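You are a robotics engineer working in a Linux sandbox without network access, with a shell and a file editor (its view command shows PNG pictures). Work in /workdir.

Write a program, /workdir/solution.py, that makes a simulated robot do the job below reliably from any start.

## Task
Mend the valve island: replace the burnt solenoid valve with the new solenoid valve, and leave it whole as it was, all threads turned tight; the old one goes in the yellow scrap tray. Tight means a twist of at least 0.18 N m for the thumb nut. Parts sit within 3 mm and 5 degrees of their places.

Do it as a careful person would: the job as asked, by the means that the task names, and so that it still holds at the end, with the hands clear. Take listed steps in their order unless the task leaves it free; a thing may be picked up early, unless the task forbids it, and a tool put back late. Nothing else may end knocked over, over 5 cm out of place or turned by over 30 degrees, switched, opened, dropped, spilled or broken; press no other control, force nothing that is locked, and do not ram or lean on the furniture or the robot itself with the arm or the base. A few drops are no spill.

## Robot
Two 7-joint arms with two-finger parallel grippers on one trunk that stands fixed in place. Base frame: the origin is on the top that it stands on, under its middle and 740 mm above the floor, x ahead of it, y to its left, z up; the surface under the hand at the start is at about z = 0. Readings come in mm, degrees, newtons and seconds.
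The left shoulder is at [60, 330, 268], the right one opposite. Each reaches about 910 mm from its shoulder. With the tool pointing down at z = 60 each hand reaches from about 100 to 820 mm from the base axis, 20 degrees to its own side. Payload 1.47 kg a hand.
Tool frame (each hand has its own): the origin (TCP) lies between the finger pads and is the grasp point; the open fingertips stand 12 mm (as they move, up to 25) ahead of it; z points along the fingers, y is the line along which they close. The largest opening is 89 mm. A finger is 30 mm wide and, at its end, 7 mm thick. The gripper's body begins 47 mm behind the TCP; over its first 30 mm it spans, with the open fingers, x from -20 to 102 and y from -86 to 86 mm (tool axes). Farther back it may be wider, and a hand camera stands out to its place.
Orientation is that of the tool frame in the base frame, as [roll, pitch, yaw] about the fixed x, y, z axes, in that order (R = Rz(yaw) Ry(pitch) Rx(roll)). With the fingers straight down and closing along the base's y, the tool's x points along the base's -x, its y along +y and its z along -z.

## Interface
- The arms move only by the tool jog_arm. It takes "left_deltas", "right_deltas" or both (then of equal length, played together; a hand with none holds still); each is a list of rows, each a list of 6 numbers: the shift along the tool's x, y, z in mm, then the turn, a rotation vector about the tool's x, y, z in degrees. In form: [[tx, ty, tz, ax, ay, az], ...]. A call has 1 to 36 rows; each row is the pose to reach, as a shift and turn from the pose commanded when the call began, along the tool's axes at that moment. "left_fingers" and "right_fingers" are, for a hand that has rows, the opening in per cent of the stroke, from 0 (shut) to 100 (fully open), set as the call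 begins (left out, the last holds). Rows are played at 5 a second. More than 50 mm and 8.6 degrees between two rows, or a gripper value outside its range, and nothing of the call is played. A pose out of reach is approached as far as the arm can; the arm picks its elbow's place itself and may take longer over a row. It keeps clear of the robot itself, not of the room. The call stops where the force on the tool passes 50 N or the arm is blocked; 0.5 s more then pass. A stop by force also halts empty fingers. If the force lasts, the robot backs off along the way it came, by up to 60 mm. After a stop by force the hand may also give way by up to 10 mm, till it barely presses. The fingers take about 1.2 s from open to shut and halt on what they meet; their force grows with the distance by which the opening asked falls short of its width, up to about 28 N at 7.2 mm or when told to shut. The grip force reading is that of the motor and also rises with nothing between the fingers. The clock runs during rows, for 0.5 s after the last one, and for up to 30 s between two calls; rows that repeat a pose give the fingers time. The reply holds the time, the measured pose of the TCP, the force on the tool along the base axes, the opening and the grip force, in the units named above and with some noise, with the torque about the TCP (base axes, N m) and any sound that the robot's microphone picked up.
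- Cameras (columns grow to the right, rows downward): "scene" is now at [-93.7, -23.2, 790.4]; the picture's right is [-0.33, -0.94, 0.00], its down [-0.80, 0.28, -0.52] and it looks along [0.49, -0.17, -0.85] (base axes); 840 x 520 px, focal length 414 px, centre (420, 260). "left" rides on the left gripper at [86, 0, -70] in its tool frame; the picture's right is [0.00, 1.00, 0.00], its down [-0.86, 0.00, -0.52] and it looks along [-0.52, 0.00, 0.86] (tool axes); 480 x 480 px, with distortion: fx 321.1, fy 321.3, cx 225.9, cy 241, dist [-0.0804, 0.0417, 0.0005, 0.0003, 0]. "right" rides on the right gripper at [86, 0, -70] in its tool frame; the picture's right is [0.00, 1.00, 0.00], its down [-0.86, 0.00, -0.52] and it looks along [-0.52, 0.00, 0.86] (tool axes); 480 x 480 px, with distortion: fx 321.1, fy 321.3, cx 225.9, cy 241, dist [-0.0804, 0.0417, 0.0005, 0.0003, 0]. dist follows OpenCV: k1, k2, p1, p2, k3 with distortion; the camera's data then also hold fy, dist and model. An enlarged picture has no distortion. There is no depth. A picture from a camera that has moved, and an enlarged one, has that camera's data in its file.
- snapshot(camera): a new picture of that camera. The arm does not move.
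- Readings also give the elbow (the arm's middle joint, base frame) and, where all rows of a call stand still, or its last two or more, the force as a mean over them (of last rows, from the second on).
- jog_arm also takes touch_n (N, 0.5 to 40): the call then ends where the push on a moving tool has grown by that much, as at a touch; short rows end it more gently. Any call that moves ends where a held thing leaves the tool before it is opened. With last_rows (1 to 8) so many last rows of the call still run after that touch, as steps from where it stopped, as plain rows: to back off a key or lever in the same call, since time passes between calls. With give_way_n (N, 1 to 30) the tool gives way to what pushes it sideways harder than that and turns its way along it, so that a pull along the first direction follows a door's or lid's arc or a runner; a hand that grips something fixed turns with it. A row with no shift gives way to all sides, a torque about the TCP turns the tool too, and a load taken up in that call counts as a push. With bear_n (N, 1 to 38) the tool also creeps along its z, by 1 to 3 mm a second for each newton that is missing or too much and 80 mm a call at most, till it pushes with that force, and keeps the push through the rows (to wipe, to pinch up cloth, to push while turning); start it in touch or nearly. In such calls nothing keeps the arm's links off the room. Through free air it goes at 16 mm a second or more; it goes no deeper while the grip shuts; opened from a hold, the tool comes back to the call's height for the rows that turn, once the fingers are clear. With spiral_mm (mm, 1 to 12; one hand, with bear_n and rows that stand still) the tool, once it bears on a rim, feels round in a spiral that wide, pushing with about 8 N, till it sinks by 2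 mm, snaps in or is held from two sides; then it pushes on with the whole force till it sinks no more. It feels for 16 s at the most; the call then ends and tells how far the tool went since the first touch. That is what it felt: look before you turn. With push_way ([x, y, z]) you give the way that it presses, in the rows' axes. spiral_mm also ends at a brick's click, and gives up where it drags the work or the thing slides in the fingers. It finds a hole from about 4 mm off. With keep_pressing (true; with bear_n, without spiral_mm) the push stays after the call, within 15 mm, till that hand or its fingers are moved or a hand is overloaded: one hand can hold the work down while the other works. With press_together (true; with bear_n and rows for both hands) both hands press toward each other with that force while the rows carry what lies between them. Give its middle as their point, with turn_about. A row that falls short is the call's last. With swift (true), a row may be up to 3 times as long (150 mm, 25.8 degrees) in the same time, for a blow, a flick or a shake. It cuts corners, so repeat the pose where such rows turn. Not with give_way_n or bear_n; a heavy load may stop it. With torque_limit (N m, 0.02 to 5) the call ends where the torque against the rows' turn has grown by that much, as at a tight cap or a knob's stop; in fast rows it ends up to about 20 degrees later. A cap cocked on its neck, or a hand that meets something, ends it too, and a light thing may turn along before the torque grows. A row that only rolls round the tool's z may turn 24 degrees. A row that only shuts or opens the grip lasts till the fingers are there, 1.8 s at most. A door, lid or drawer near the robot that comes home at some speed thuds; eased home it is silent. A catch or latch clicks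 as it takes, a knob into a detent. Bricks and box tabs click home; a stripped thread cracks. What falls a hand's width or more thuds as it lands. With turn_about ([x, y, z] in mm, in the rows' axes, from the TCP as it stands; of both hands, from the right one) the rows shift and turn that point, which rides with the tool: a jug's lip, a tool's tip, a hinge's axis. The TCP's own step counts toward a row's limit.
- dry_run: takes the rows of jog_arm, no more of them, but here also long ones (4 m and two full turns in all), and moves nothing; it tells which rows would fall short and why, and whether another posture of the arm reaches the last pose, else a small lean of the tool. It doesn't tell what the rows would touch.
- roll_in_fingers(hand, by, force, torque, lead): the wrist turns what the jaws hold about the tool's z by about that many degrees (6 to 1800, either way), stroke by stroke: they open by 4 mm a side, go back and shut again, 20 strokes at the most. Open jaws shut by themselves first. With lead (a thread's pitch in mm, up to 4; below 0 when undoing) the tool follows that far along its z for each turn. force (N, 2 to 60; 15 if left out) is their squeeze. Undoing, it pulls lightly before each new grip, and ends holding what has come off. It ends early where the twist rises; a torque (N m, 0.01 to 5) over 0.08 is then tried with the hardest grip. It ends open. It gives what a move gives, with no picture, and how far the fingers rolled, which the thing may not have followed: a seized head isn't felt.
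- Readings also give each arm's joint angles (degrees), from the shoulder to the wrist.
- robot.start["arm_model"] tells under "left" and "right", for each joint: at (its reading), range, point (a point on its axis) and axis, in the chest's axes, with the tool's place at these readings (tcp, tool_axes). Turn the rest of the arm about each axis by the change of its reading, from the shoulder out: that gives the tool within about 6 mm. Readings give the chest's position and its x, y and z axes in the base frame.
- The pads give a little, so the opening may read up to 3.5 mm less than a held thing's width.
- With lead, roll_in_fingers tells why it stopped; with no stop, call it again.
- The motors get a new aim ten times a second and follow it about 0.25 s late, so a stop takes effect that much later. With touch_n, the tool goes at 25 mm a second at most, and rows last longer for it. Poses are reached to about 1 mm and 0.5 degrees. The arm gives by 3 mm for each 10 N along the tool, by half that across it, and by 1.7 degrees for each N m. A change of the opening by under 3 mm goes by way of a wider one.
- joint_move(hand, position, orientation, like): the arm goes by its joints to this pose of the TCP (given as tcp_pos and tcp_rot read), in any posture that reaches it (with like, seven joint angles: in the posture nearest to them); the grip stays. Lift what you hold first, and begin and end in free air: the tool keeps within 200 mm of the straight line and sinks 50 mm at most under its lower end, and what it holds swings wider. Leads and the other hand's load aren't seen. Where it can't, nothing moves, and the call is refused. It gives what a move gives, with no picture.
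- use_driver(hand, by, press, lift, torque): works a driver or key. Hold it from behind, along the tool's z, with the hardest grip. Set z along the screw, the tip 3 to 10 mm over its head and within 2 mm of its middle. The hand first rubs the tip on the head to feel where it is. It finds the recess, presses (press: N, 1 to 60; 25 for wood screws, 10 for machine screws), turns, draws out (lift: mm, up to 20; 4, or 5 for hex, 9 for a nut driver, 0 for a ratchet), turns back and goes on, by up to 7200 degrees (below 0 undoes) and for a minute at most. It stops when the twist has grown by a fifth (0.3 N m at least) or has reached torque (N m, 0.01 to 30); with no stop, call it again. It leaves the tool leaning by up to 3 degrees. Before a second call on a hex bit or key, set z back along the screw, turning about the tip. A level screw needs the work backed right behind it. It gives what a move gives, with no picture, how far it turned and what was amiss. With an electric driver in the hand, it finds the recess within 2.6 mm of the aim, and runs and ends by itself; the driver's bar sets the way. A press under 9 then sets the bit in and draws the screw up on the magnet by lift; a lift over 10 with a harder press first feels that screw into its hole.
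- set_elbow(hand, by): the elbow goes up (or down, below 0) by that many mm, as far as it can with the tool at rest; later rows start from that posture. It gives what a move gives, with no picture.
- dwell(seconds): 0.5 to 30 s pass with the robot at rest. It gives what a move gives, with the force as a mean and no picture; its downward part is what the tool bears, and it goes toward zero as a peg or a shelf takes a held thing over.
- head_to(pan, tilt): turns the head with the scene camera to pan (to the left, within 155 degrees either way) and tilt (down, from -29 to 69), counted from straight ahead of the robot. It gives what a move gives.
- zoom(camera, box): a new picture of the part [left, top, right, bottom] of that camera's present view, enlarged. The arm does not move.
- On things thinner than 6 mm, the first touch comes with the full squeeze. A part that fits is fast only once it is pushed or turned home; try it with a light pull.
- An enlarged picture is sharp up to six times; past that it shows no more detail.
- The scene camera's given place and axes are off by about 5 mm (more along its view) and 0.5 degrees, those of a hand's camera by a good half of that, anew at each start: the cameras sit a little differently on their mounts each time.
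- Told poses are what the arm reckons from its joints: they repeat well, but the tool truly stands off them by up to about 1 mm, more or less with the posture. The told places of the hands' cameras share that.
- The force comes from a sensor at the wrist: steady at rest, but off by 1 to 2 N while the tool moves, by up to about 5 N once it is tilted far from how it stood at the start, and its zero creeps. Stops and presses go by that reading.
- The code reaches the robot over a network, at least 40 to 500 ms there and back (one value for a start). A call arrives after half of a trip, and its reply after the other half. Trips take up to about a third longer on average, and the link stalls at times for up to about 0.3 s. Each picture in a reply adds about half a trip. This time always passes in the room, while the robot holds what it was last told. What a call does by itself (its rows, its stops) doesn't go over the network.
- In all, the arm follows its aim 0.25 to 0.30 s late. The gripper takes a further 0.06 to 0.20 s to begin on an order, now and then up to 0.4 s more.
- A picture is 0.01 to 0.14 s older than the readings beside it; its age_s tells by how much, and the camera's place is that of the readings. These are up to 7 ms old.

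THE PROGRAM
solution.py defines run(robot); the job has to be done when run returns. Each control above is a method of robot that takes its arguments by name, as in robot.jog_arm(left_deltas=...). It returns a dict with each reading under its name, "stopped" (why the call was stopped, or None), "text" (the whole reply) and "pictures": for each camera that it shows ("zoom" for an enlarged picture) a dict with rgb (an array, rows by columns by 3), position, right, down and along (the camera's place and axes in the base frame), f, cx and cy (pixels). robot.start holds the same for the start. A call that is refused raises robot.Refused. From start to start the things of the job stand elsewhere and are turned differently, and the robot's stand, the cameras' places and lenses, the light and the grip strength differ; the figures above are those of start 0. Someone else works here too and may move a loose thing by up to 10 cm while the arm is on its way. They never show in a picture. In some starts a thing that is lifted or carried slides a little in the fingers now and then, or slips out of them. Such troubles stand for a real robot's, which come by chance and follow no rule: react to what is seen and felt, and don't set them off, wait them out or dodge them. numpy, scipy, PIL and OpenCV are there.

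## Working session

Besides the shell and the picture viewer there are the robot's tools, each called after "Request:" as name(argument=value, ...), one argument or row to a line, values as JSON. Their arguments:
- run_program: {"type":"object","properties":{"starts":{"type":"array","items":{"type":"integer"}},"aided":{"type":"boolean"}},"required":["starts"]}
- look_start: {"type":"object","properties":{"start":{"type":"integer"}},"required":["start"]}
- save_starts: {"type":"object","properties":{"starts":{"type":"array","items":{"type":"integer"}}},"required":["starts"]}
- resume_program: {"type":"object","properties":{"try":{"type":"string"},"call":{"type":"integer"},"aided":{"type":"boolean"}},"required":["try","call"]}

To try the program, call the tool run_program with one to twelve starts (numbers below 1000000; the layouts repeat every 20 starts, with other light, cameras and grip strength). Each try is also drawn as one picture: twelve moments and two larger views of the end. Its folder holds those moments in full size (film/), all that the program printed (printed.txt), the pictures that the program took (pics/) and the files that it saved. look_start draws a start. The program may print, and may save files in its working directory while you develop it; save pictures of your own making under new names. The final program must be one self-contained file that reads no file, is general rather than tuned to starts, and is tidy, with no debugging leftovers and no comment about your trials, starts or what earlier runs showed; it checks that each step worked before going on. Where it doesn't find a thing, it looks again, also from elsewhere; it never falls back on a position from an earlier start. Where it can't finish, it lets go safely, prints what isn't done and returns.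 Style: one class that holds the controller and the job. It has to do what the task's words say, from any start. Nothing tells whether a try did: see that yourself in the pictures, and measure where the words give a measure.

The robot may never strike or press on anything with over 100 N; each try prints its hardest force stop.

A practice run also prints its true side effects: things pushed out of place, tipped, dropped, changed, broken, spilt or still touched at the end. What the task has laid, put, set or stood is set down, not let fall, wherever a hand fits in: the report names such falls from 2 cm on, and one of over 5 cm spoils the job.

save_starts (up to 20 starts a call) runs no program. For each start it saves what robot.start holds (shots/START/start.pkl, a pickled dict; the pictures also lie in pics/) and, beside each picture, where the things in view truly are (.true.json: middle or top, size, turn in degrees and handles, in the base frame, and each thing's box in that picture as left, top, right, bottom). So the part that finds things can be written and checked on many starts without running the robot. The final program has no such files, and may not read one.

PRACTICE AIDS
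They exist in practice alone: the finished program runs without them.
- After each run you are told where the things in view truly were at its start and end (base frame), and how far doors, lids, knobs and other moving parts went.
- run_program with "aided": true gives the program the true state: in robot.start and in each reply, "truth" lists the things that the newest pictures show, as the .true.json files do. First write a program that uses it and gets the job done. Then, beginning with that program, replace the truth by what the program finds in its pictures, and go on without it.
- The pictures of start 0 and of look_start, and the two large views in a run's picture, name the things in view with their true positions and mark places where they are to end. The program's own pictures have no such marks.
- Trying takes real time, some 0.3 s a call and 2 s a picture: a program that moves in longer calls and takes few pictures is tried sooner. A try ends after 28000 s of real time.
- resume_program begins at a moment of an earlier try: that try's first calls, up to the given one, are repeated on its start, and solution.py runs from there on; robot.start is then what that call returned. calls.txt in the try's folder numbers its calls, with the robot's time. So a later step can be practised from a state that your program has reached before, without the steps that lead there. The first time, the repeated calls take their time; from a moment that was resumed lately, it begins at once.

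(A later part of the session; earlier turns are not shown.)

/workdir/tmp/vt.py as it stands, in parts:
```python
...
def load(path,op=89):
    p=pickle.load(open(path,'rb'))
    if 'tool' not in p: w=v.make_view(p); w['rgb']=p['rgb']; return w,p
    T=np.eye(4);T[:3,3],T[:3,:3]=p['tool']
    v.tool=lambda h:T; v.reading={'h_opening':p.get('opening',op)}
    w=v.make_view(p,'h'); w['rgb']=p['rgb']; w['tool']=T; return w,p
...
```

View /workdir/start0/pics/000_scene.png

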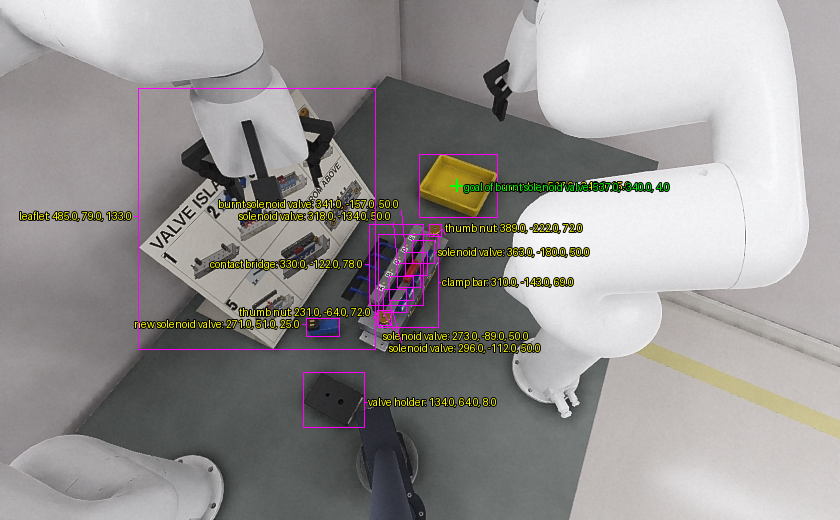

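```bash
cd /workdir && cat tmp/tab.py && python3 tmp/tab.py; python3 -c "
import pickle
s=pickle.load(open('shots/0/start.pkl','rb'))
print(s.keys()); print(s['text'][:1500]); import json; print(json.dumps(s['arm_model'])[:2500])
print({k:(v if k!='rgb' else v.shape) for k,v in s['pictures']['scene'].items()})
print({k:(v if k!='rgb' else v.shape) for k,v in s['pictures']['left'].items()})
"; cat shots/0/pics/000_scene.true.json | head -c 3000; nproc
```

```text
import json,glob,os,pickle,numpy as np
for s in range(20):
    if not os.path.exists(f'shots/{s}/start.pkl'): continue
    th={}
    for c in ('scene','left','right'):
        for t in json.load(open(f'shots/{s}/pics/000_{c}.true.json'))['things']:
            th[(t['name'],tuple(t.get('centre',t.get('top'))))]=t
    d=pickle.load(open(f'shots/{s}/start.pkl','rb'))
    print('==',s,'L',d['left_tcp_pos'],'R',d['right_tcp_pos'],d['head pan, tilt'],d['chest position'])
    bar=[t for t in th.values() if t['name']=='clamp bar'][0]
    a=np.radians(bar['yaw']);R=np.array([[np.cos(a),np.sin(a)],[-np.sin(a),np.cos(a)]])
    out=[]
    for t in th.values():
        if t['name'] in('solenoid valve','yellow scrap tray','thumb nut'):continue
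        c=np.array(t.get('centre',t.get('top')))
        l=R@(c[:2]-bar['centre'][:2])
        out.append(f"{t['name'][:9]} {c.astype(int).tolist()} y{t['yaw']:.0f} loc{l.round().astype(int).tolist()}"+(f" sz{t['size']}" if t['name'] in ('clamp bar',) else ''))
    print('   '+' | '.join(sorted(out)), len([t for t in th.values() if t['name']=='solenoid valve']))
== 0 L [318.8, 34.3, 379.5] R [417.8, -385.6, 326.5] [-19.4, 58.4] [-0.2, 0.0, 268.0]
   burnt sol [341, -157, 50] y-45 loc[32, 12] | clamp bar [310, -143, 69] y-45 loc[0, 0] sz[248.0, 16.0, 22.0] | contact b [330, -122, 78] y-45 loc[-1, 29] | leaflet [485, 79, 133] y-44 loc[-33, 281] | new solen [271, 51, 25] y-10 loc[-165, 110] | scrap tra [537, -340, 15] y-45 loc[300, 21] | valve hol [134, 64, 8] y-45 loc[-271, 22] 4
== 1 L [462.5, 19.5, 293.7] R [387.5, -503.9, 342.3] [-19.2, 56.9] [-0.0, 0.4, 268.0]
   burnt sol [376, -192, 50] y-45 loc[32, 12] | clamp bar [345, -178, 69] y-45 loc[0, 0] sz[248.0, 16.0, 22.0] | contact b [366, -158, 78] y-45 loc[1, 29] | leaflet [488, 59, 133] y-40 loc[-66, 269] | new solen [267, 17, 25] y-132 loc[-193, 83] | scrap tra [573, -375, 15] y-45 loc[301, 22] | valve hol [170, 28, 8] y-45 loc[-269, 22] 4
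== 2 L [388.3, 50.6, 324.8] R [388.9, -331.1, 357.5] [-12.5, 58.2] [0.1, -0.1, 267.9]
   burnt sol [305, -122, 50] y-45 loc[32, 12] | clamp bar [274, -108, 69] y-45 loc[0, 0] sz[248.0, 16.0, 22.0] | contact b [295, -87, 78] y-45 loc[0, 30] | leaflet [490, 61, 133] y-43 loc[33, 272] | new solen [259, 80, 25] y-108 loc[-144, 122] | scrap tra [502, -304, 15] y-45 loc[300, 23] | valve hol [99, 99, 8] y-45 loc[-270, 23] 4
== 3 L [462.1, 25.7, 307.9] R [449.8, -471.0, 278.8] [-20.3, 56.0] [0.1, -0.0, 267.9]
   burnt sol [376, -122, 50] y-45 loc[32, 12] | clamp bar [345, -108, 69] y-45 loc[0, 0] sz[248.0, 16.0, 22.0] | contact b [366, -87, 78] y-45 loc[0, 30] | leaflet [593, 10, 133] y-43 loc[92, 259] | new solen [266, -138, 25] y-43 loc[-35, -77] | scrap tra [573, -304, 15] y-45 loc[300, 23] | valve hol [170, 99, 8] y-45 loc[-270, 23] 4
== 4 L [390.8, -25.5, 365.7] R [369.6, -323.8, 312.0] [-11.3, 58.1] [0.0, -0.0, 268.0]
   burnt sol [376, -192, 50] y-45 loc[32, 12] | clamp bar [345, -178, 69] y-45 loc[0, 0] sz[248.0, 16.0, 22.0] | contact b [366, -158, 78] y-45 loc[1, 29] | leaflet [498, 44, 133] y-46 loc[-49, 265] | new solen [221, 115, 25] y-151 loc[-295, 120] | scrap tra [573, -375, 15] y-45 loc[301, 22] | valve hol [170, 28, 8] y-45 loc[-269, 22] 4
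== 6 L [386.9, 59.7, 309.6] R [386.9, -308.6, 354.6] [-7.3, 58.0] [0.2, -0.1, 268.2]
   burnt sol [376, -122, 50] y-45 loc[32, 12] | clamp bar [345, -108, 69] y-45 loc[0, 0] sz[248.0, 16.0, 22.0] | contact b [366, -87, 78] y-45 loc[0, 30] | leaflet [533, 40, 133] y-46 loc[28, 238] | new solen [267, -149, 25] y14 loc[-26, -84] | scrap tra [573, -304, 15] y-45 loc[300, 23] | valve hol [170, 99, 8] y-45 loc[-270, 23] 4
== 7 L [387.5, -57.6, 293.5] R [441.3, -454.0, 326.5] [-30.3, 50.0] [0.1, 0.0, 268.0]
   burnt sol [380, -252, 50] y-90 loc[32, 12] | clamp bar [368, -220, 69] y-90 loc[0, 0] sz[248.0, 16.0, 22.0] | contact b [397, -220, 78] y-90 loc[0, 29] | leaflet [629, -117, 133] y-98 loc[-103, 261] | new solen [277, -83, 25] y-32 loc[-137, -91] | scrap tra [390, -520, 15] y-90 loc[300, 22] | valve hol [390, 50, 8] y-90 loc[-270, 22] 4
== 8 L [456.3, 77.1, 375.0] R [363.3, -327.7, 351.9] [-3.2, 60.1] [-0.0, 0.0, 268.0]
   burnt sol [305, -122, 50] y-45 loc[32, 12] | clamp bar [274, -108, 69] y-45 loc[0, 0] sz[248.0, 16.0, 22.0] | contact b [295, -87, 78] y-45 loc[0, 30] | leaflet [523, 9, 133] y-49 loc[93, 259] | new solen [222, 107, 25] y153 loc[-189, 115] | scrap tra [502, -304, 15] y-45 loc[300, 23] 4
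== 9 L [526.9, 87.5, 352.6] R [477.8, -463.8, 285.1] [-6.8, 65.3] [-0.1, -0.0, 267.9]
   burnt sol [305, -122, 50] y-45 loc[32, 12] | clamp bar [274, -108, 69] y-45 loc[0, 0] sz[248.0, 16.0, 22.0] | contact b [295, -87, 78] y-45 loc[0, 30] | leaflet [468, 69, 133] y-41 loc[12, 262] | new solen [35, 177, 25] y70 loc[-371, 33] | scrap tra [502, -304, 15] y-45 loc[300, 23] 4
== 10 L [462.0, 24.9, 278.1] R [465.6, -445.5, 293.9] [-18.0, 61.1] [0.1, -0.0, 268.0]
   burnt sol [305, -122, 50] y-45 loc[32, 12] | clamp bar [274, -108, 69] y-45 loc[0, 0] sz[248.0, 16.0, 22.0] | contact b [295, -87, 78] y-45 loc[0, 30] | leaflet [469, 59, 133] y-39 loc[20, 256] | new solen [143, -84, 25] y-6 loc[-110, -76] | scrap tra [502, -304, 15] y-45 loc[300, 23] 4
== 11 L [388.3, 50.6, 316.2] R [408.5, -327.6, 305.0] [-5.4, 59.9] [0.1, 0.0, 267.9]
   burnt sol [305, -122, 50] y-45 loc[32, 12] | clamp bar [274, -108, 69] y-45 loc[0, 0] sz[248.0, 16.0, 22.0] | contact b [295, -87, 78] y-45 loc[0, 30] | leaflet [492, 54, 133] y-43 loc[40, 269] | new solen [212, 98, 25] y29 loc[-190, 102] | scrap tra [502, -304, 15] y-45 loc[300, 23] | valve hol [99, 99, 8] y-45 loc[-270, 23] 4
== 12 L [372.6, 382.7, 300.8] R [390.5, 30.0, 300.9] [1.1, 65.6] [-0.1, 0.1, 267.8]
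   burnt sol [303, 119, 50] y-135 loc[32, 12] | clamp bar [317, 150, 69] y-135 loc[0, 0] sz[248.0, 16.0, 22.0] | contact b [337, 130, 78] y-135 loc[0, 28] | leaflet [564, 69, 133] y-123 loc[-117, 232] | new solen [420, 329, 25] y-49 loc[-199, -54] | scrap tra [120, -78, 15] y-135 loc[301, 22] | valve hol [523, 325, 8] y-135 loc[-269, 22] 4
== 13 L [318.7, -32.9, 380.3] R [352.7, -472.3, 336.1] [-23.2, 55.0] [-0.1, 0.0, 267.9]
   burnt sol [376, -192, 50] y-45 loc[32, 12] | clamp bar [345, -178, 69] y-45 loc[0, 0] sz[248.0, 16.0, 22.0] | contact b [366, -158, 78] y-45 loc[1, 29] | leaflet [463, 75, 133] y-49 loc[-95, 262] | new solen [245, -219, 25] y150 loc[-42, -100] | scrap tra [573, -375, 15] y-45 loc[301, 22] | valve hol [170, 28, 8] y-45 loc[-269, 22] 4
== 14 L [462.4, -14.9, 296.6] R [437.2, -465.5, 316.2] [-30.6, 54.5] [0.1, -0.1, 267.8]
   burnt sol [376, -192, 50] y-45 loc[32, 12] | clamp bar [345, -178, 69] y-45 loc[0, 0] sz[248.0, 16.0, 22.0] | contact b [366, -158, 78] y-45 loc[1, 29] | leaflet [574, -28, 133] y-48 loc[56, 268] | new solen [309, 20, 25] y-27 loc[-165, 115] | scrap tra [573, -375, 15] y-45 loc[301, 22] | valve hol [170, 28, 8] y-45 loc[-269, 22] 4
== 15 L [462.4, -10.3, 330.2] R [441.0, -464.7, 301.3] [-13.5, 57.1] [-0.1, -0.0, 268.1]
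   burnt sol [376, -192, 50] y-45 loc[32, 12] | clamp bar [345, -178, 69] y-45 loc[0, 0] sz[248.0, 16.0, 22.0] | contact b [366, -158, 78] y-45 loc[1, 29] | leaflet [589, -59, 133] y-38 loc[88, 257] | new solen [284, 122, 25] y29 loc[-255, 169] | scrap tra [573, -375, 15] y-45 loc[301, 22] | valve hol [170, 28, 8] y-45 loc[-269, 22] 4
== 16 L [388.8, 50.0, 300.5] R [371.6, -276.1, 338.4] [-15.9, 57.7] [-0.1, 0.2, 268.2]
   burnt sol [376, -122, 50] y-45 loc[32, 12] | clamp bar [345, -108, 69] y-45 loc[0, 0] sz[248.0, 16.0, 22.0] | contact b [366, -87, 78] y-45 loc[0, 30] | leaflet [599, 12, 133] y-44 loc[95, 264] | new solen [201, -62, 25] y-116 loc[-134, -69] | scrap tra [573, -304, 15] y-45 loc[300, 23] | valve hol [170, 99, 8] y-45 loc[-270, 23] 4
== 17 L [317.1, 47.6, 374.1] R [335.9, -318.1, 370.0] [-11.9, 57.7] [0.0, -0.0, 267.9]
   burnt sol [376, -122, 50] y-45 loc[32, 12] | clamp bar [345, -108, 69] y-45 loc[0, 0] sz[248.0, 16.0, 22.0] | contact b [366, -87, 78] y-45 loc[0, 30] | leaflet [560, 57, 133] y-40 loc[35, 269] | new solen [230, 38, 25] y-61 loc[-185, 22] | scrap tra [573, -304, 15] y-45 loc[300, 23] | valve hol [170, 99, 8] y-45 loc[-270, 23] 4
== 18 L [319.9, 28.0, 380.0] R [490.3, -439.7, 322.4] [-13.8, 63.1] [0.1, 0.1, 268.0]
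   burnt sol [341, -157, 50] y-45 loc[32, 12] | clamp bar [310, -143, 69] y-45 loc[0, 0] sz[248.0, 16.0, 22.0] | contact b [330, -122, 78] y-45 loc[-1, 29] | leaflet [498, 52, 133] y-50 loc[-5, 271] | new solen [128, 185, 25] y-113 loc[-361, 103] | scrap tra [537, -340, 15] y-45 loc[300, 21] | valve hol [134, 64, 8] y-45 loc[-271, 22] 4
== 19 L [389.9, 35.6, 334.0] R [337.6, -317.5, 354.6] [-10.9, 56.7] [0.1, -0.1, 268.1]
   burnt sol [376, -192, 50] y-45 loc[32, 12] | clamp bar [345, -178, 69] y-45 loc[0, 0] sz[248.0, 16.0, 22.0] | contact b [366, -158, 78] y-45 loc[1, 29] | leaflet [597, -60, 133] y-50 loc[95, 262] | new solen [273, 162, 25] y56 loc[-291, 190] | scrap tra [573, -375, 15] y-45 loc[301, 22] | valve hol [170, 28, 8] y-45 loc[-269, 22] 4
dict_keys(['stopped', 'text', 'clock', 'left_tcp_pos', 'left_tcp_rot', 'left_ft_force', 'left_ft_torque', 'left_opening', 'left_grip_force', 'left_joint angles', 'left_elbow', 'right_tcp_pos', 'right_tcp_rot', 'right_ft_force', 'right_ft_torque', 'right_opening', 'right_grip_force', 'right_joint angles', 'right_elbow', 'chest position', 'chest axes', 'head pan, tilt', 'pictures', 'arm_model'])
clock: 0.0
left_tcp_pos: [318.8, 34.3, 379.5]
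left_tcp_rot: [-180.0, 0.2, -179.9]
left_ft_force: [0.0, 0.0, 0.0]
left_ft_torque: [0.0, 0.0, 0.0]
left_opening: 88.7
left_grip_force: 0.0
left_joint angles: [41.0, -15.9, 6.5, 108.4, 1.7, 87.3, -132.7]
left_elbow: [33.1, 344.8, 563.9]
right_tcp_pos: [417.8, -385.6, 326.5]
right_tcp_rot: [-180.0, -0.1, -179.8]
right_ft_force: [0.0, 0.0, 0.0]
right_ft_torque: [0.0, 0.0, 0.0]
right_opening: 88.7
right_grip_force: 0.1
right_joint angles: [-61.2, -31.8, 39.8, 122.1, 19.8, 83.8, 151.6]
right_elbow: [32.2, -208.1, 538.0]
chest position: [-0.2, 0.0, 268.0]
chest axes: [[1.0, -0.0002, 0.0], [0.0002, 1.0, 0.0], [0.0, 0.0, 1.0]]
head pan, tilt: [-19.4, 58.4]
{"left": {"at": [41.05, -15.92, 6.46, 108.38, 1.68, 87.31, -132.75], "range": [[-175.0, 175.0], [-116.0, 118.0], [-175.0, 175.0], [-3.0, 181.0], [-175.0, 175.0], [-95.0, 178.0], [-175.0, 175.0]], "point": [[60.0, 330.0, 0.0], [60.0, 330.0, 0.0], [-0.6, 382.8, 281.8], [33.3, 345.4, 296.1], [266.5, 90.3, 358.2], [266.5, 90.3, 358.2], [318.4, 34.4, 261.4]], "axis": [[0.0, 0.0, -1.0], [0.6567, 0.7542, 0.0], [0.2069, -0.1801, -0.9617], [0.734, 0.6784, 0.0308], [-0.6791, 0.7327, 0.0445], [0.7335, 0.6797, 0.0015], [-0.0028, 0.0008, 1.0]], "slides": [false, false, false, false, false, false, false], "tcp": [318.9, 34.3, 111.6], "tool_axes": [[-1.0, -0.0013, -0.0028], [-0.0013, 1.0, -0.0008], [0.0028, -0.0008, -1.0]]}, "right": {"at": [-61.22, -31.83, 39.81, 122.14, 19.81, 83.79, 151.64], "range": [[-175.0, 175.0], [-116.0, 118.0], [-175.0, 175.0], [-3.0, 181.0], [-175.0, 175.0], [-95.0, 178.0], [-175.0, 175.0]], "point": [[60.0, -330.0, 0.0], [60.0, -330.0, 0.0], [-14.4, -194.6, 249.0], [31.6, -208.4, 270.3], [351.1, -349.7, 305.4], [351.1, -349.7, 305.4], [418.0, -385.6, 208.3]], "axis": [[0.0, 0.0, 1.0], [0.8765, 0.4814, 0.0], [-0.2539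, 0.4622, 0.8497], [0.4113, 0.8466, -0.3376], [0.8763, -0.4692, -0.109], [0.472, 0.8816, -0.0008], [-0.0011, -0.0003, -1.0]], "slides": [false, false, false, false, false, false, false], "tcp": [417.9, -385.6, 58.5], "tool_axes": [[-1.0, -0.0034, 0.0011], [-0.0034, 1.0, -0.0003], [-0.0011, -0.0003, -1.0]]}}
{'position': array([-93.7, -23.2, 790.4]), 'right': array([-0.3316, -0.9434,  0.    ]), 'down': array([-0.8035,  0.2824, -0.524 ]), 'along': array([ 0.4944, -0.1737, -0.8517]), 'f': 413.7, 'cx': 420.0, 'cy': 260.0, 'age_s': 0.077, 'rgb': (520, 840, 3)}
{'position': array([233.2,  35.1, 448.6]), 'right': array([-0.0015,  1.    , -0.0012]), 'down': array([0.8545, 0.0018, 0.5196]), 'along': array([ 5.196e-01, -2.000e-04, -8.545e-01]), 'f': 321.1, 'cx': 225.9, 'cy': 241.0, 'fy': 321.3, 'dist': array([-0.0804,  0.0417,  0.0005,  0.0003,  0.    ]), 'model': 'radial', 'age_s': 0.082, 'rgb': (480, 480, 3)}
{"time_s": 0.0, "things": [{"name": "clamp bar", "centre": [310.0, -143.0, 69.0], "size": [248.0, 16.0, 22.0], "yaw": -45.0, "tilt": 0, "foot_top_z": [58.0, 80.0], "box": [378, 234, 438, 327]}, {"name": "solenoid valve", "centre": [273.0, -89.0, 50.0], "size": [20.0, 56.0, 49.0], "yaw": -45.0, "tilt": 0, "foot_top_z": [25.0, 74.0], "box": [383, 289, 406, 312]}, {"name": "solenoid valve", "centre": [296.0, -112.0, 50.0], "size": [20.0, 56.0, 49.0], "yaw": -45.0, "tilt": 0, "foot_top_z": [25.0, 74.0], "box": [389, 276, 413, 300]}, {"name": "solenoid valve", "centre": [318.0, -134.0, 50.0], "size": [20.0, 56.0, 49.0], "yaw": -45.0, "tilt": 0, "foot_top_z": [25.0, 74.0], "box": [397, 263, 420, 287]}, {"name": "new solenoid valve", "centre": [271.0, 51.0, 25.0], "size": [20.0, 56.0, 49.0], "yaw": -10.0, "tilt": 0, "foot_top_z": [0.0, 49.0], "box": [306, 318, 339, 336]}, {"name":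 "solenoid valve", "centre": [363.0, -180.0, 50.0], "size": [20.0, 56.0, 49.0], "yaw": -45.0, "tilt": 0, "foot_top_z": [25.0, 74.0], "box": [412, 240, 434, 263]}, {"name": "thumb nut", "centre": [231.0, -64.0, 72.0], "size": [26.0, 26.0, 15.0], "yaw": -45.0, "tilt": 0, "foot_top_z": [64.0, 79.0], "box": [377, 310, 391, 325]}, {"name": "thumb nut", "centre": [389.0, -222.0, 72.0], "size": [26.0, 26.0, 15.0], "yaw": -45.0, "tilt": 0, "foot_top_z": [64.0, 79.0], "box": [429, 224, 441, 236]}, {"name": "contact bridge", "centre": [330.0, -122.0, 78.0], "size": [192.0, 20.0, 28.0], "yaw": -45.0, "tilt": 0, "foot_top_z": [64.0, 92.0], "box": [369, 224, 423, 305]}, {"name": "burnt solenoid valve", "centre": [341.0, -157.0, 50.0], "size": [20.0, 56.0, 49.0], "yaw": -45.0, "tilt": 0, "foot_top_z": [25.0, 74.0], "box": [405, 252, 427, 275]}, {"name": "yellow scrap tray", "top": [537.0, -340.0, 4.0], "size": [120.0, 140.0], "yaw": -45.0}, {"name": "leaflet", "centre": [485.0, 79.0, 133.0], "size": [420.0, 193.0, 265.0], "yaw": -44.0, "tilt": 0, "foot_top_z": [0.0, 265.0], "box": [138, 88, 375, 349]}, {"name": "scrap tray", "centre": [537.0, -340.0, 15.0], "size": [130.0, 150.0, 30.0], "yaw": -45.0, "tilt": 0, "foot_top_z": [0.0, 30.0], "box": [419, 154, 497, 217]}, {"name": "valve holder", "centre": [134.0, 64.0, 8.0], "size": [60.0, 90.0, 16.0], "yaw": -45.0, "tilt": 0, "foot_top_z": [0.0, 16.0], "box": [303, 372, 364, 427]}]}2
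```

```bash
cd /workdir && cat tmp/mont.py; python3 tmp/mont.py tmp/a.png 2 1 runs/014_start{3,7,12,9}/scene.png; ls runs/014_start3 runs/012_start0 runs/011_start0; python3 tmp/mont.py tmp/b.png 4 .8 runs/014_start3/{cal0,cal2,nut0,brg,brt,valves0,valves1,handle}.png runs/012_start0/{nv,nv_z,nv_hand}.png runs/011_start0/tray.png
```

```text
import sys,cv2,numpy as np
out=sys.argv[1]; cols=int(sys.argv[2]); sc=float(sys.argv[3]); ims=[cv2.imread(p) for p in sys.argv[4:]]
h=max(i.shape[0] for i in ims); w=max(i.shape[1] for i in ims)
ims=[cv2.copyMakeBorder(i,0,h-i.shape[0],0,w-i.shape[1],0) for i in ims]
while len(ims)%cols: ims.append(ims[0]*0)
m=np.vstack([np.hstack(ims[i:i+cols]) for i in range(0,len(ims),cols)])
if sc!=1: m=cv2.resize(m,None,fx=sc,fy=sc,interpolation=cv2.INTER_CUBIC if sc>1 else cv2.INTER_AREA)
cv2.imwrite(out,m)
runs/011_start0:
calls.txt
film
film.png
log.txt
pics
ports.pkl
ports.png
ports2.pkl
ports2.png
printed.txt
solution.py
tray.pkl
tray.png
v_grip.pkl
v_grip.png
v_side.pkl
v_side.png
v_up.pkl
v_up.png

runs/012_start0:
calls.txt
film
film.png
log.txt
nv.pkl
nv.png
nv_hand.pkl
nv_hand.png
nv_z.pkl
nv_z.png
pics
printed.txt
solution.py
x.pkl
x.png

runs/014_start3:
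brg.pkl
brg.png
brh.pkl
brh.png
brh2.pkl
brh2.png
brt.pkl
brt.png
cal0.pkl
cal0.png
cal1.pkl
cal1.png
cal2.pkl
cal2.png
cal3.pkl
cal3.png
cal4.pkl
cal4.png
calls.txt
film
film.png
handle.pkl
handle.png
log.txt
nut0.pkl
nut0.png
nut1.pkl
nut1.png
pics
printed.txt
scene.pkl
scene.png
solution.py
start.pkl
valves0.pkl
valves0.png
valves1.pkl
valves1.png
```

View /workdir/tmp/a.png

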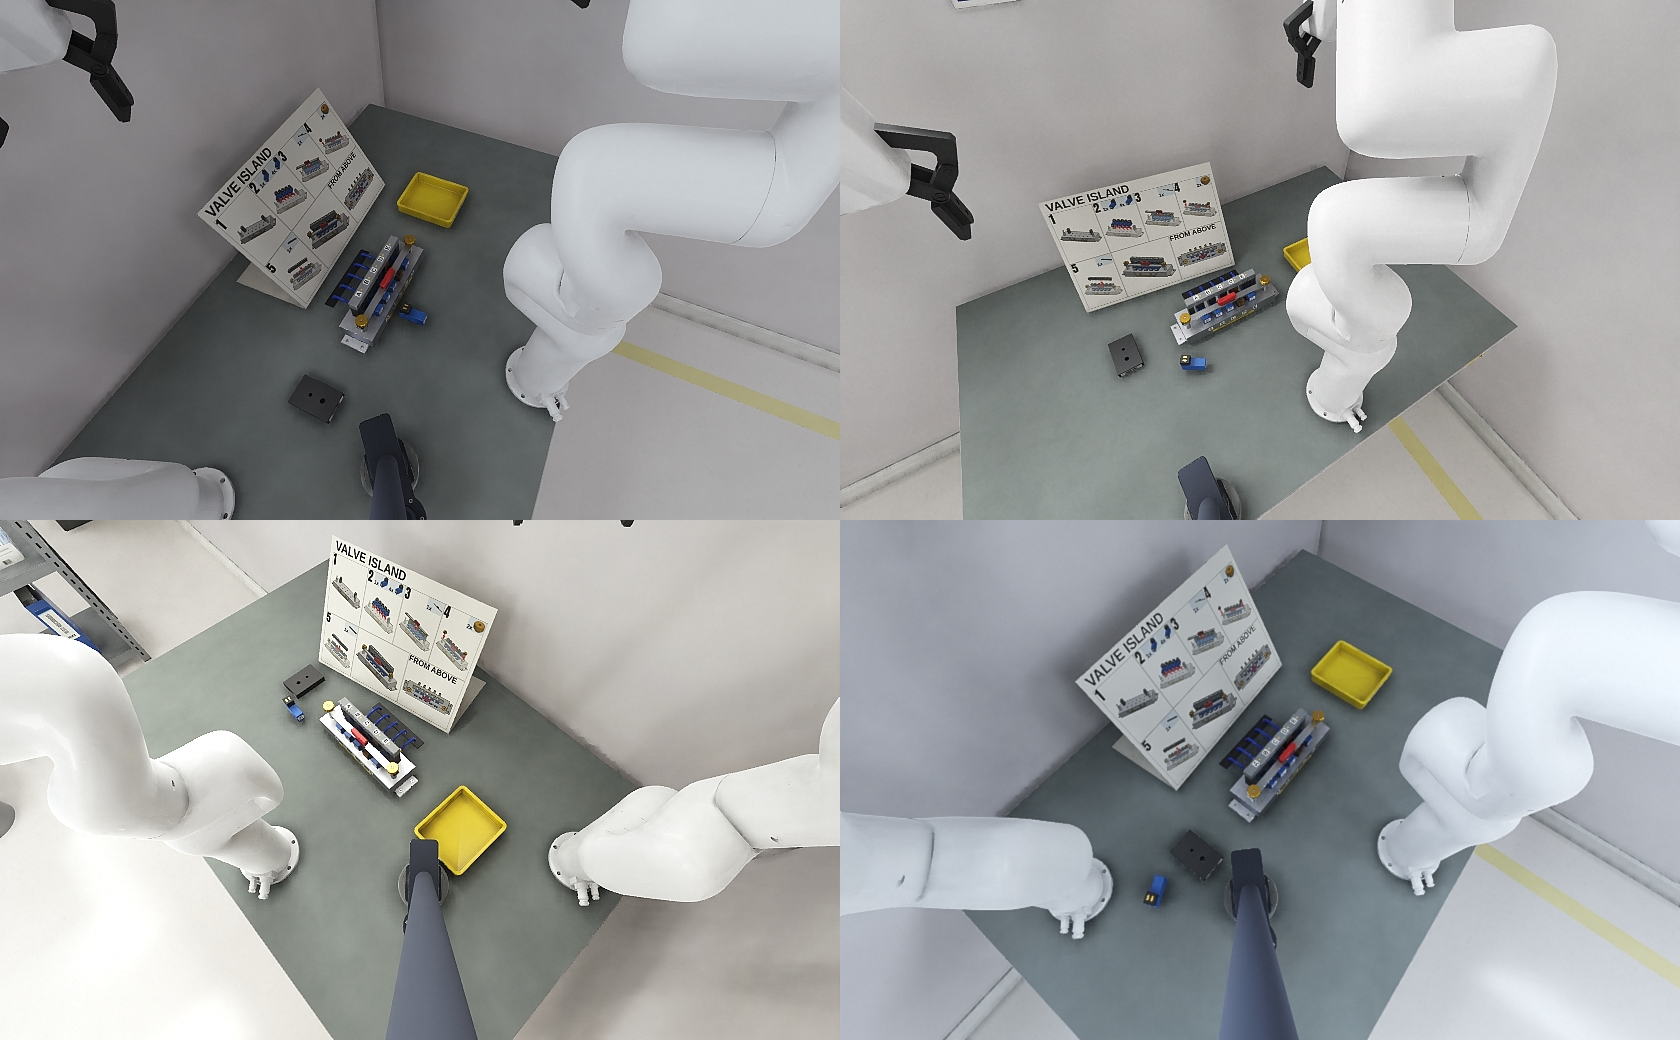

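View /workdir/tmp/b.png

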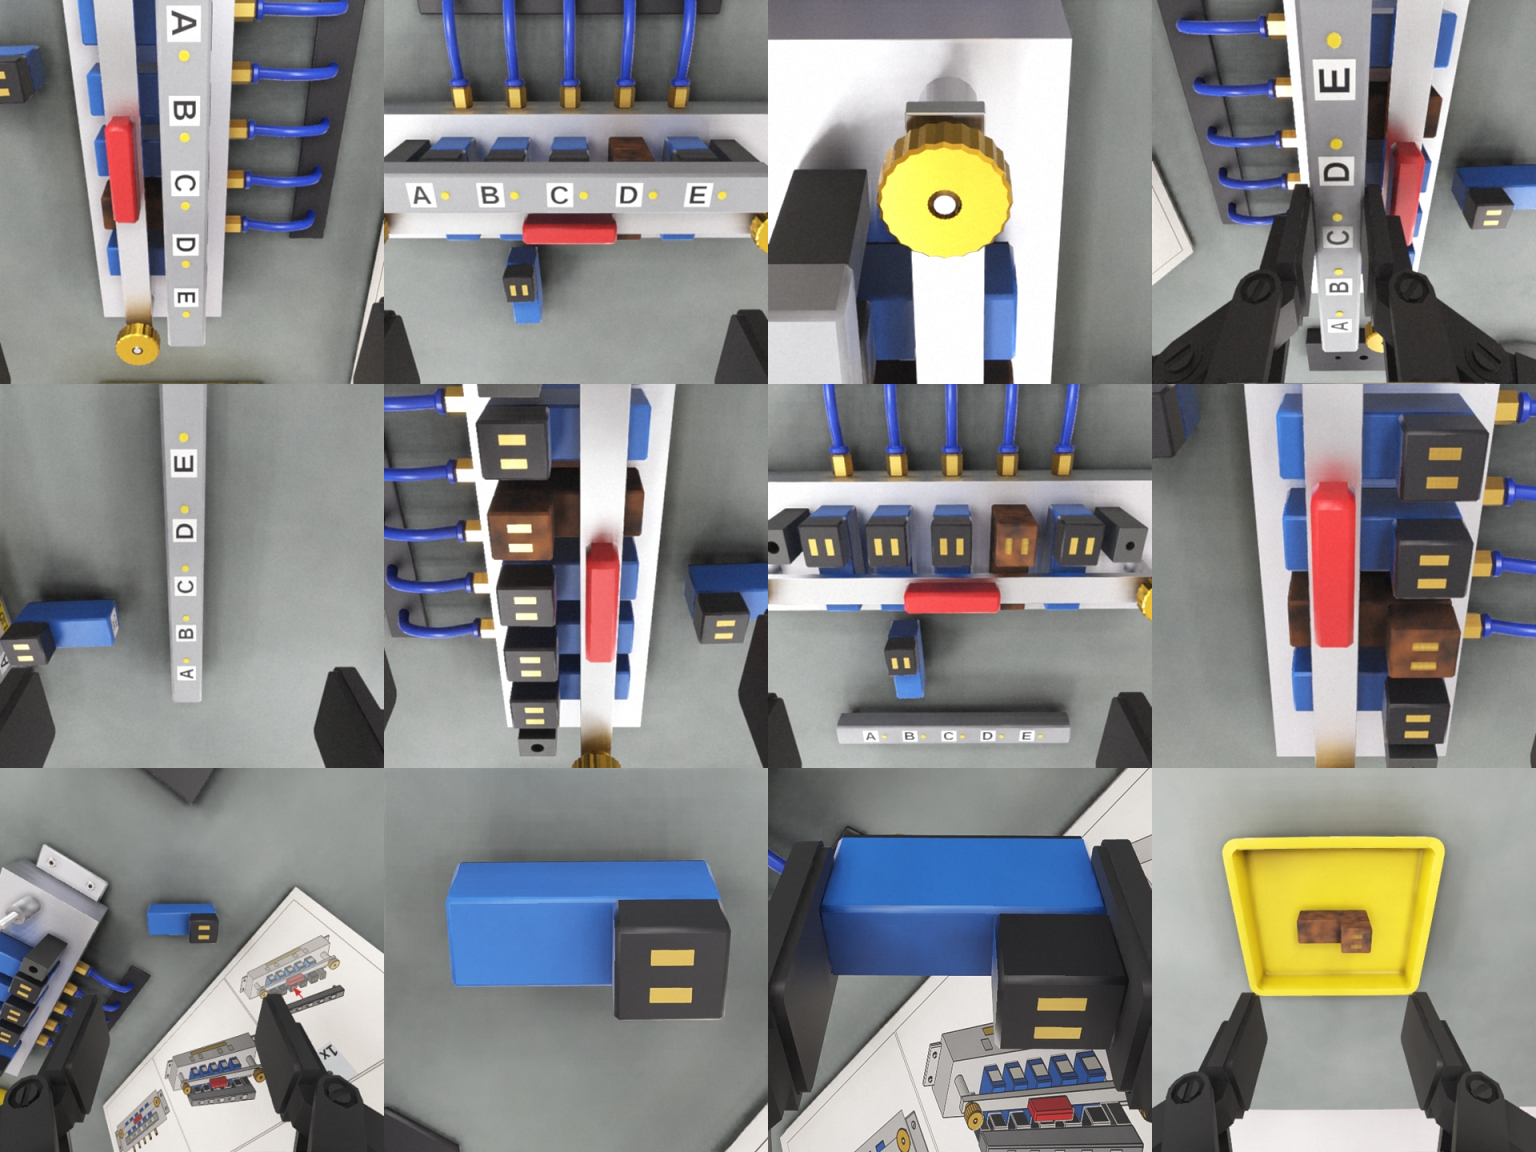

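```bash
cd /workdir && sed -n '/^def run/,$p' runs/010_start0/solution.py; sed -n '/^def run/,$p' runs/012_start0/solution.py; cut -c1-230 runs/012_start0/printed.txt | head -70; sed -n '/^def run/,$p' runs/013_start0/solution.py; cut -c1-200 runs/013_start0/printed.txt | head -50
```

```text
def run(robot):
    b=B(robot); h='right'
    def tr(n): print([ (b.L(t['centre']).round(1).tolist(),t['yaw'],t['tilt']) for t in b.last['truth'] if n in t['name']])
    def rows(*segs,**k):
        out=[];z=0;a=0
        for kind,v in segs:
            if kind=='z': z+=v; out.append([0,0,-z,0,0,-a])
            if kind=='h': out+= [[0,0,-z,0,0,-a]]*v
            if kind=='a':
                n=int(np.ceil(abs(v)/23.9))
                for i in range(n): a+=v/n; out.append([0,0,-z,0,0,-a])
        p0,R0=b.cmd[h]
        r=b.call('jog_arm',right_deltas=out,**k); b.cmd[h]=(p0+[0,0,z],Rot.from_euler('z',a,degrees=True).as_matrix()@R0)
    b.move(h,f=36,hold=0); b.go(h,(-112,0,100.5),240)
    z=97.3
    for k in range(11):
        t0=b.last['clock']
        rows(('h',1),('z',0.5),('a',-260),('z',z-100.5 if k==0 else -2.8),right_fingers=36)
        rows(('h',1),('z',0.5),('a',260),('z',2.5),('h',2),right_fingers=0);b.show(h,'turned')
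        if b.last[h+'_ft_force'][2]>-2.5: break
    print(b.last['clock']-t0,b.last[h+'_joint angles'])
    b.go(h,(-112,0,130),tag='up')
    b.go(h,(-130,-90,130),150)
    b.go(h,(-130,-90,40))
    b.go(h,(-130,-90,28),step=1,touch_n=2,tag='set')
    b.move(h,f=42,hold=0)
    b.go(h,(-130,-90,130),180)
    b.go(h,(0,0,130),180,f=27)
    b.snap(h,'bar_above')
    b.go(h,(0,0,92),touch_n=4,tag='down')
    b.move(h,f=0,hold=0,tag='grip')
    b.snap(h,'bar_grip')
    for z in (95,100,130): b.go(h,(0,0,z),hold=2,tag='pull')
    b.snap(h,'bar_up')
    b.go(h,(0,-135,130))
    b.go(h,(0,-135,42))
    b.go(h,(0,-135,28),step=1,touch_n=2,tag='set')
    b.move(h,f=35,hold=0)
    b.go(h,(0,-135,150))
    b.snap(h,'bar_down'); tr('bar')
    b.go(h,(32,12,150),90,f=30)
    b.snap(h,'v_above'); b.zoomat(h,b.W(32,12,60),70,'v_above_z')
def run(robot):
    b=B(robot); h='right'
    def tr(n): print([ (b.L(t['centre']).round(1).tolist(),t['yaw'],t['tilt']) for t in b.last['truth'] if n in t['name']])
    def rows(*segs,**k):
        out=[];z=0;a=0
        for kind,v in segs:
            if kind=='z': z+=v; out.append([0,0,-z,0,0,-a])
            if kind=='h': out+= [[0,0,-z,0,0,-a]]*v
            if kind=='a':
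                n=int(np.ceil(abs(v)/23.9))
                for i in range(n): a+=v/n; out.append([0,0,-z,0,0,-a])
        p0,R0=b.cmd[h]
        r=b.call('jog_arm',right_deltas=out,**k); b.cmd[h]=(p0+[0,0,z],Rot.from_euler('z',a,degrees=True).as_matrix()@R0)
        if r['stopped'] or 'bear_n' in k: b.sync(h)
    b.move('left',[150,300,380],down(200))
    N=b.L([271,51,0])
    b.go(h,(N[0],N[1],160),215,f=80)
    b.snap(h,'nv'); b.zoomat(h,b.W(N[0],N[1],40),60,'nv_z')
    b.go(h,(N[0],N[1],39.5),touch_n=4,tag='down')
    b.move(h,f=0,hold=0,tag='grip')
    b.go(h,(N[0],N[1],130))
    b.zoomat(h,b.W(N[0],N[1],125),110,'nv_hand')
    b.go(h,(32,12,130),180)
    b.go(h,(32,12,77),tag='pre')
    b.go(h,(32,12,57),touch_n=20,step=2,tag='push')
    b.call('dwell',seconds=.5);b.show(h,'dw')
    b.move(h,f=74,hold=0)
    b.go(h,(32,12,130));b.snap(h,'x');tr('new')
    b.go(h,(-1.8,-134.8,130),180,f=30)
    b.go(h,(-1.8,-134.8,34.5),touch_n=4)
    b.move(h,f=0,hold=0,tag='grip')
    b.go(h,(0,-135,130))
    b.go(h,(0,0,130))
    b.go(h,(0,0,116),tag='pre')
    b.go(h,(0,0,88),touch_n=5,step=2,tag='bar')
    b.move(h,f=21,hold=0)
    b.go(h,(0,0,130));b.snap(h,'x');tr('bar')
    b.go(h,(130.5,-90.3,130),180,f=45)
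    b.go(h,(130.5,-90.3,32.5),touch_n=4)
    b.move(h,f=0,hold=0,tag='grip')
    b.go(h,(130.5,-90.3,130))
    b.go(h,(112,0,130),220)
    b.go(h,(112,0,114),tag='pre')
    b.go(h,(112,0,98),touch_n=4,step=2,tag='nut')
    b.snap(h,'x');tr('nut')
    rows(('z',-1.5),('h',1),('a',-260),('h',2));b.show(h,'t1')
    rows(('z',3),('h',2));b.show(h,'test')
    rows(('z',-2))
    for k in range(12):
        rows(('h',1),('z',2),('a',260),('z',-2),right_fingers=36)
        rows(('h',1),('z',-.7),('a',-260),right_fingers=0,torque_limit=0.12);b.show(h,'turned')
        if b.last['stopped']:break
    b.snap(h,'x');tr('nut')
    for k in range(8):
        rows(('a',-3),('h',2));b.show(h,'tight')
        if abs(b.last[h+'_ft_torque'][2])>.35:break
#5 down [-163.4  109.7   38.9] [179.9   0.1 214.7] F [-0.6 -0.2 -0.5] T [ 0.03 -0.08  0.  ] op 71.3 0.1 
#6 grip [-163.7  110.    39. ] [-179.7    0.1  214.7] F [-0.6 -0.4 -0.2] T [-0.01 -0.1   0.  ] op 56.0 27.1 
#10 pre [32.1 11.3 76.5] [180.   0. 180.] F [-0.6 -0.2 -1.1] T [ 0.01 -0.08  0.  ] op 56.0 27.8 
#11 push [32.7 12.9 63.6] [-179.7    0.2  180.3] F [ 0.7 -2.8 18. ] T [-0.38 -0.11  0.15] op 56.0 27.1 heard: snap
#12 dw [32.7 12.9 63.6] [-179.7    0.2  180.3] F [ 0.6 -3.  18. ] T [-0.37 -0.13  0.15] op 56.0 27.5 
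[([32.2, 12.2, 50.0], -45.0, 0)]
#18 grip [  -2.3 -135.3   34.3] [-179.8    0.3  179.8] F [-0.8  0.1 -0.3] T [-0.04 -0.17  0.01] op 11.9 28.2 
#21 pre [ -0.1  -0.5 115.4] [-179.9    0.2  179.9] F [-0.6  0.1 -2.2] T [-0.02 -0.09  0.  ] op 11.9 28.2 
#22 bar [ 0.1 -0.4 93. ] [-179.9    0.2  179.9] F [-0.3  0.6 -2.1] T [-0.03 -0.06  0.04] op 11.9 28.3 stopped in row 14 (right hand): the force on the tool changed by as much as was asked; the commanded pose now lies on the row's 
[([1.1, -0.5, 69.0], -45.0, 0)]
#28 grip [130.5 -90.5  32.5] [180.   0. 180.] F [-0.6  0.1  0.1] T [-0.03 -0.06  0.  ] op 26.1 28.3 
#31 pre [112.2  -0.4 113.4] [-180.    -0.2  219.7] F [-0.6  0.1 -0.8] T [-0.03 -0.1   0.  ] op 26.1 27.9 
#32 nut [111.7  -0.1 102.7] [-180.    -0.2  219.7] F [-0.8  0.1 -0.1] T [-0.02 -0.09  0.01] op 26.1 28.2 stopped in row 7 (right hand): the force on the tool changed by as much as was asked; the commanded pose now lies on the row'
[([-129.0, -89.6, 8.0], 55.0, 0), ([112.1, 0.2, 78.0], -141.0, 0)]
#34 t1 [112.8  -0.2 101.3] [180.    0.1 -40. ] F [-0.1 -0.6 -0.1] T [ 0.02 -0.09  0.  ] op 26.1 27.6 
#35 test [112.7  -0.3 101.3] [180.    0.1 -40. ] F [ 1.   3.8 -8.9] T [ 0.06 -0.13 -0.02] op 26.1 28.1 
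#38 turned [112.1   0.1 101.3] [-180.     0.2  -40. ] F [-1.  -0.4 -0.1] T [ 0.11 -0.15  0.01] op 25.2 27.8 
#40 turned [111.9  -0.  101. ] [-179.8    0.3  -40.1] F [-1.7  2.5 -0.2] T [ 0.16 -0.07 -0.01] op 24.1 28.0 
#42 turned [112.    0.3 100.1] [-179.9    0.   -40.1] F [-0.9 -0.2  0.3] T [-0.08 -0.11  0.  ] op 25.2 28.0 
#44 turned [112.1  -0.   98.8] [-179.9    0.   -39.9] F [-0.4  1.8 -0.7] T [ 0.08 -0.13 -0.03] op 26.1 27.8 
#46 turned [111.9   0.4  98.5] [-179.7    0.2  -40.4] F [-1.8  3.2 -0.4] T [ 0.1  -0.04  0.03] op 25.5 28.2 
#48 turned [112.3   0.1  97.6] [-179.9    0.   -40.2] F [-0.   2.  -0.7] T [ 0.08 -0.02 -0.03] op 24.1 28.1 
#50 turned [112.2  -0.1  96.8] [179.9   0.  -40.2] F [ 0.1  1.8 -0.6] T [ 0.   -0.1  -0.01] op 25.2 28.1 
#52 turned [112.6   0.1  97.3] [-179.9   -0.1  119.8] F [ 0.1 -0.4  0. ] T [-0.14  0.06 -0.09] op 25.5 27.6 stopped in row 8 (right hand): the torque grew by the amount asked; the commanded pose is now the measured one
[([-129.0, -89.6, 8.0], 55.0, 0), ([112.1, 0.2, 72.0], -144.0, 0)]
#54 tight [112.5   0.2  97.3] [-179.9    0.1  117.1] F [ 0.8 -3.5  0.5] T [-0.12 -0.09  0.04] op 25.5 28.6 
#55 tight [112.4   0.5  97.3] [-179.9   -0.3  114. ] F [ 0.9 -1.9  0.2] T [-0.12 -0.12  0.04] op 25.5 27.8 
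#56 tight [112.4   0.9  97.2] [-179.9   -0.4  111.2] F [-0.6  1.9 -0.4] T [-0.03 -0.03  0.04] op 25.5 28.1 
#57 tight [112.4   0.7  97.2] [-179.8   -0.4  108.1] F [-0.7 -0.  -0.4] T [-0.06 -0.11  0.03] op 25.2 28.4 
#58 tight [112.4   0.8  97.2] [-179.8   -0.4  105.1] F [-0.3 -0.1  0.1] T [ 0.01 -0.12  0.  ] op 24.9 27.7 
#59 tight [112.4   0.8  97.2] [-179.8   -0.4  101.7] F [-0.8 -0.4  0. ] T [-0.03 -0.08 -0.04] op 24.4 27.7 
#60 tight [112.4   1.1  97.2] [-179.8   -0.4   99.1] F [-0.1  0.9 -0.4] T [-0.06 -0.04  0.07] op 24.1 27.8 
#61 tight [112.4   1.1  97.2] [-179.8   -0.4   96. ] F [-0.6 -0.  -0.2] T [-0.01 -0.06  0.08] op 24.1 27.9 
def run(robot):
    b=B(robot); h='right'
    def tr(n): print([ (b.L(t['centre']).round(1).tolist(),t['yaw'],t['tilt']) for t in b.last['truth'] if n in t['name'] and t['centre'][2]>50])
    def rows(*segs,**k):
        out=[];z=0;a=0
        for kind,v in segs:
            if kind=='z': z+=v; out.append([0,0,-z,0,0,-a])
            if kind=='h': out+= [[0,0,-z,0,0,-a]]*v
            if kind=='a':
                n=int(np.ceil(abs(v)/23.9))
                for i in range(n): a+=v/n; out.append([0,0,-z,0,0,-a])
        p0,R0=b.cmd[h]
        r=b.call('jog_arm',right_deltas=out,**k); b.cmd[h]=(p0+[0,0,z],Rot.from_euler('z',a,degrees=True).as_matrix()@R0)
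        if r['stopped'] or 'bear_n' in k: b.sync(h)
    for k in range(14):
        rows(('a',-3),('h',2));b.show(h,'tight')
        if k%2: b.snap(h,'x');tr('nut')
        if abs(b.last[h+'_ft_torque'][2])>.6 or 'crack' in b.last['text']:break
    b.call('dwell',seconds=2);b.show(h,'dw')
#1 tight [112.4   1.1  97.2] [-179.8   -0.4   93.3] F [-0.   0.3 -0.2] T [-0.02 -0.01  0.11] op 24.1 27.7 
#2 tight [112.4   1.1  97.2] [-179.8   -0.4   90.3] F [-0.3  0.1 -0.1] T [-0.01 -0.13  0.21] op 24.1 27.7 
[([112.1, 0.2, 72.0], -158.0, 0)]
#4 tight [112.4   1.3  97.1] [-179.9   -0.2   87.1] F [-0.4  1.  -0.5] T [-0.13 -0.11  0.13] op 24.1 27.5 
#5 tight [112.4   1.3  97.1] [-180.    -0.3   84.3] F [-0.3  0.3 -0.6] T [ 0.02 -0.08  0.14] op 24.1 27.8 
[([112.1, 0.2, 72.0], -163.0, 0)]
#7 tight [112.5   1.3  97.1] [180.   -0.3  81.4] F [-0.4  0.1  0.2] T [-0.07 -0.13  0.32] op 24.1 27.9 
#8 tight [112.6   1.3  97.1] [-179.9   -0.4   78.5] F [-0.4  0.7 -0.2] T [-0.1  -0.16  0.31] op 24.4 28.0 
[([112.1, 0.2, 72.0], -167.0, 0)]
#10 tight [112.5   1.2  97.1] [180.   -0.5  75.7] F [ 1.6  1.6 -0.3] T [-0.08 -0.24  0.4 ] op 24.4 27.8 
#11 tight [112.6   1.2  97.1] [-179.9   -0.4   72.5] F [ 0.2  0.8 -0.1] T [-0.08 -0.18  0.43] op 24.4 28.1 
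[([112.1, 0.2, 72.0], -172.0, 0)]
#13 tight [112.6   1.1  97. ] [-179.8   -0.1   69.5] F [0.5 0.5 0. ] T [-0.08 -0.21  0.34] op 24.9 27.8 
#14 tight [112.6   0.7  97.1] [-179.8   -0.1   66.3] F [-0.4 -0.7 -0.2] T [0.08 0.04 0.16] op 25.2 27.8 
[([112.1, 0.2, 72.0], -173.0, 0)]
#16 tight [112.6   0.9  97.2] [-179.7   -0.1   63.3] F [ 0.1  0.2 -0.3] T [ 0.   -0.08  0.25] op 25.5 27.8 
#17 tight [112.6   0.7  97.2] [-179.8   -0.2   60.5] F [-0.3  0.1  0. ] T [0.06 0.06 0.17] op 25.5 28.4 
[([112.1, 0.2, 72.0], -173.0, 0)]
#19 tight [112.7   0.8  97.3] [-179.7   -0.2   57.5] F [ 0.4  0.4 -0.4] T [ 0.11 -0.01  0.14] op 25.5 28.0 
#20 tight [112.6   0.8  97.4] [-179.7   -0.2   54.5] F [ 0.1  0.6 -0.5] T [0.01 0.   0.14] op 26.1 27.7 
[([112.1, 0.2, 72.0], -174.0, 0)]
#22 dw [112.6   0.8  97.5] [-179.7   -0.2   54.3] F [-1.1  0.6 -0.3] T [-0.14 -0.25  0.15] op 26.1 28.3 
```

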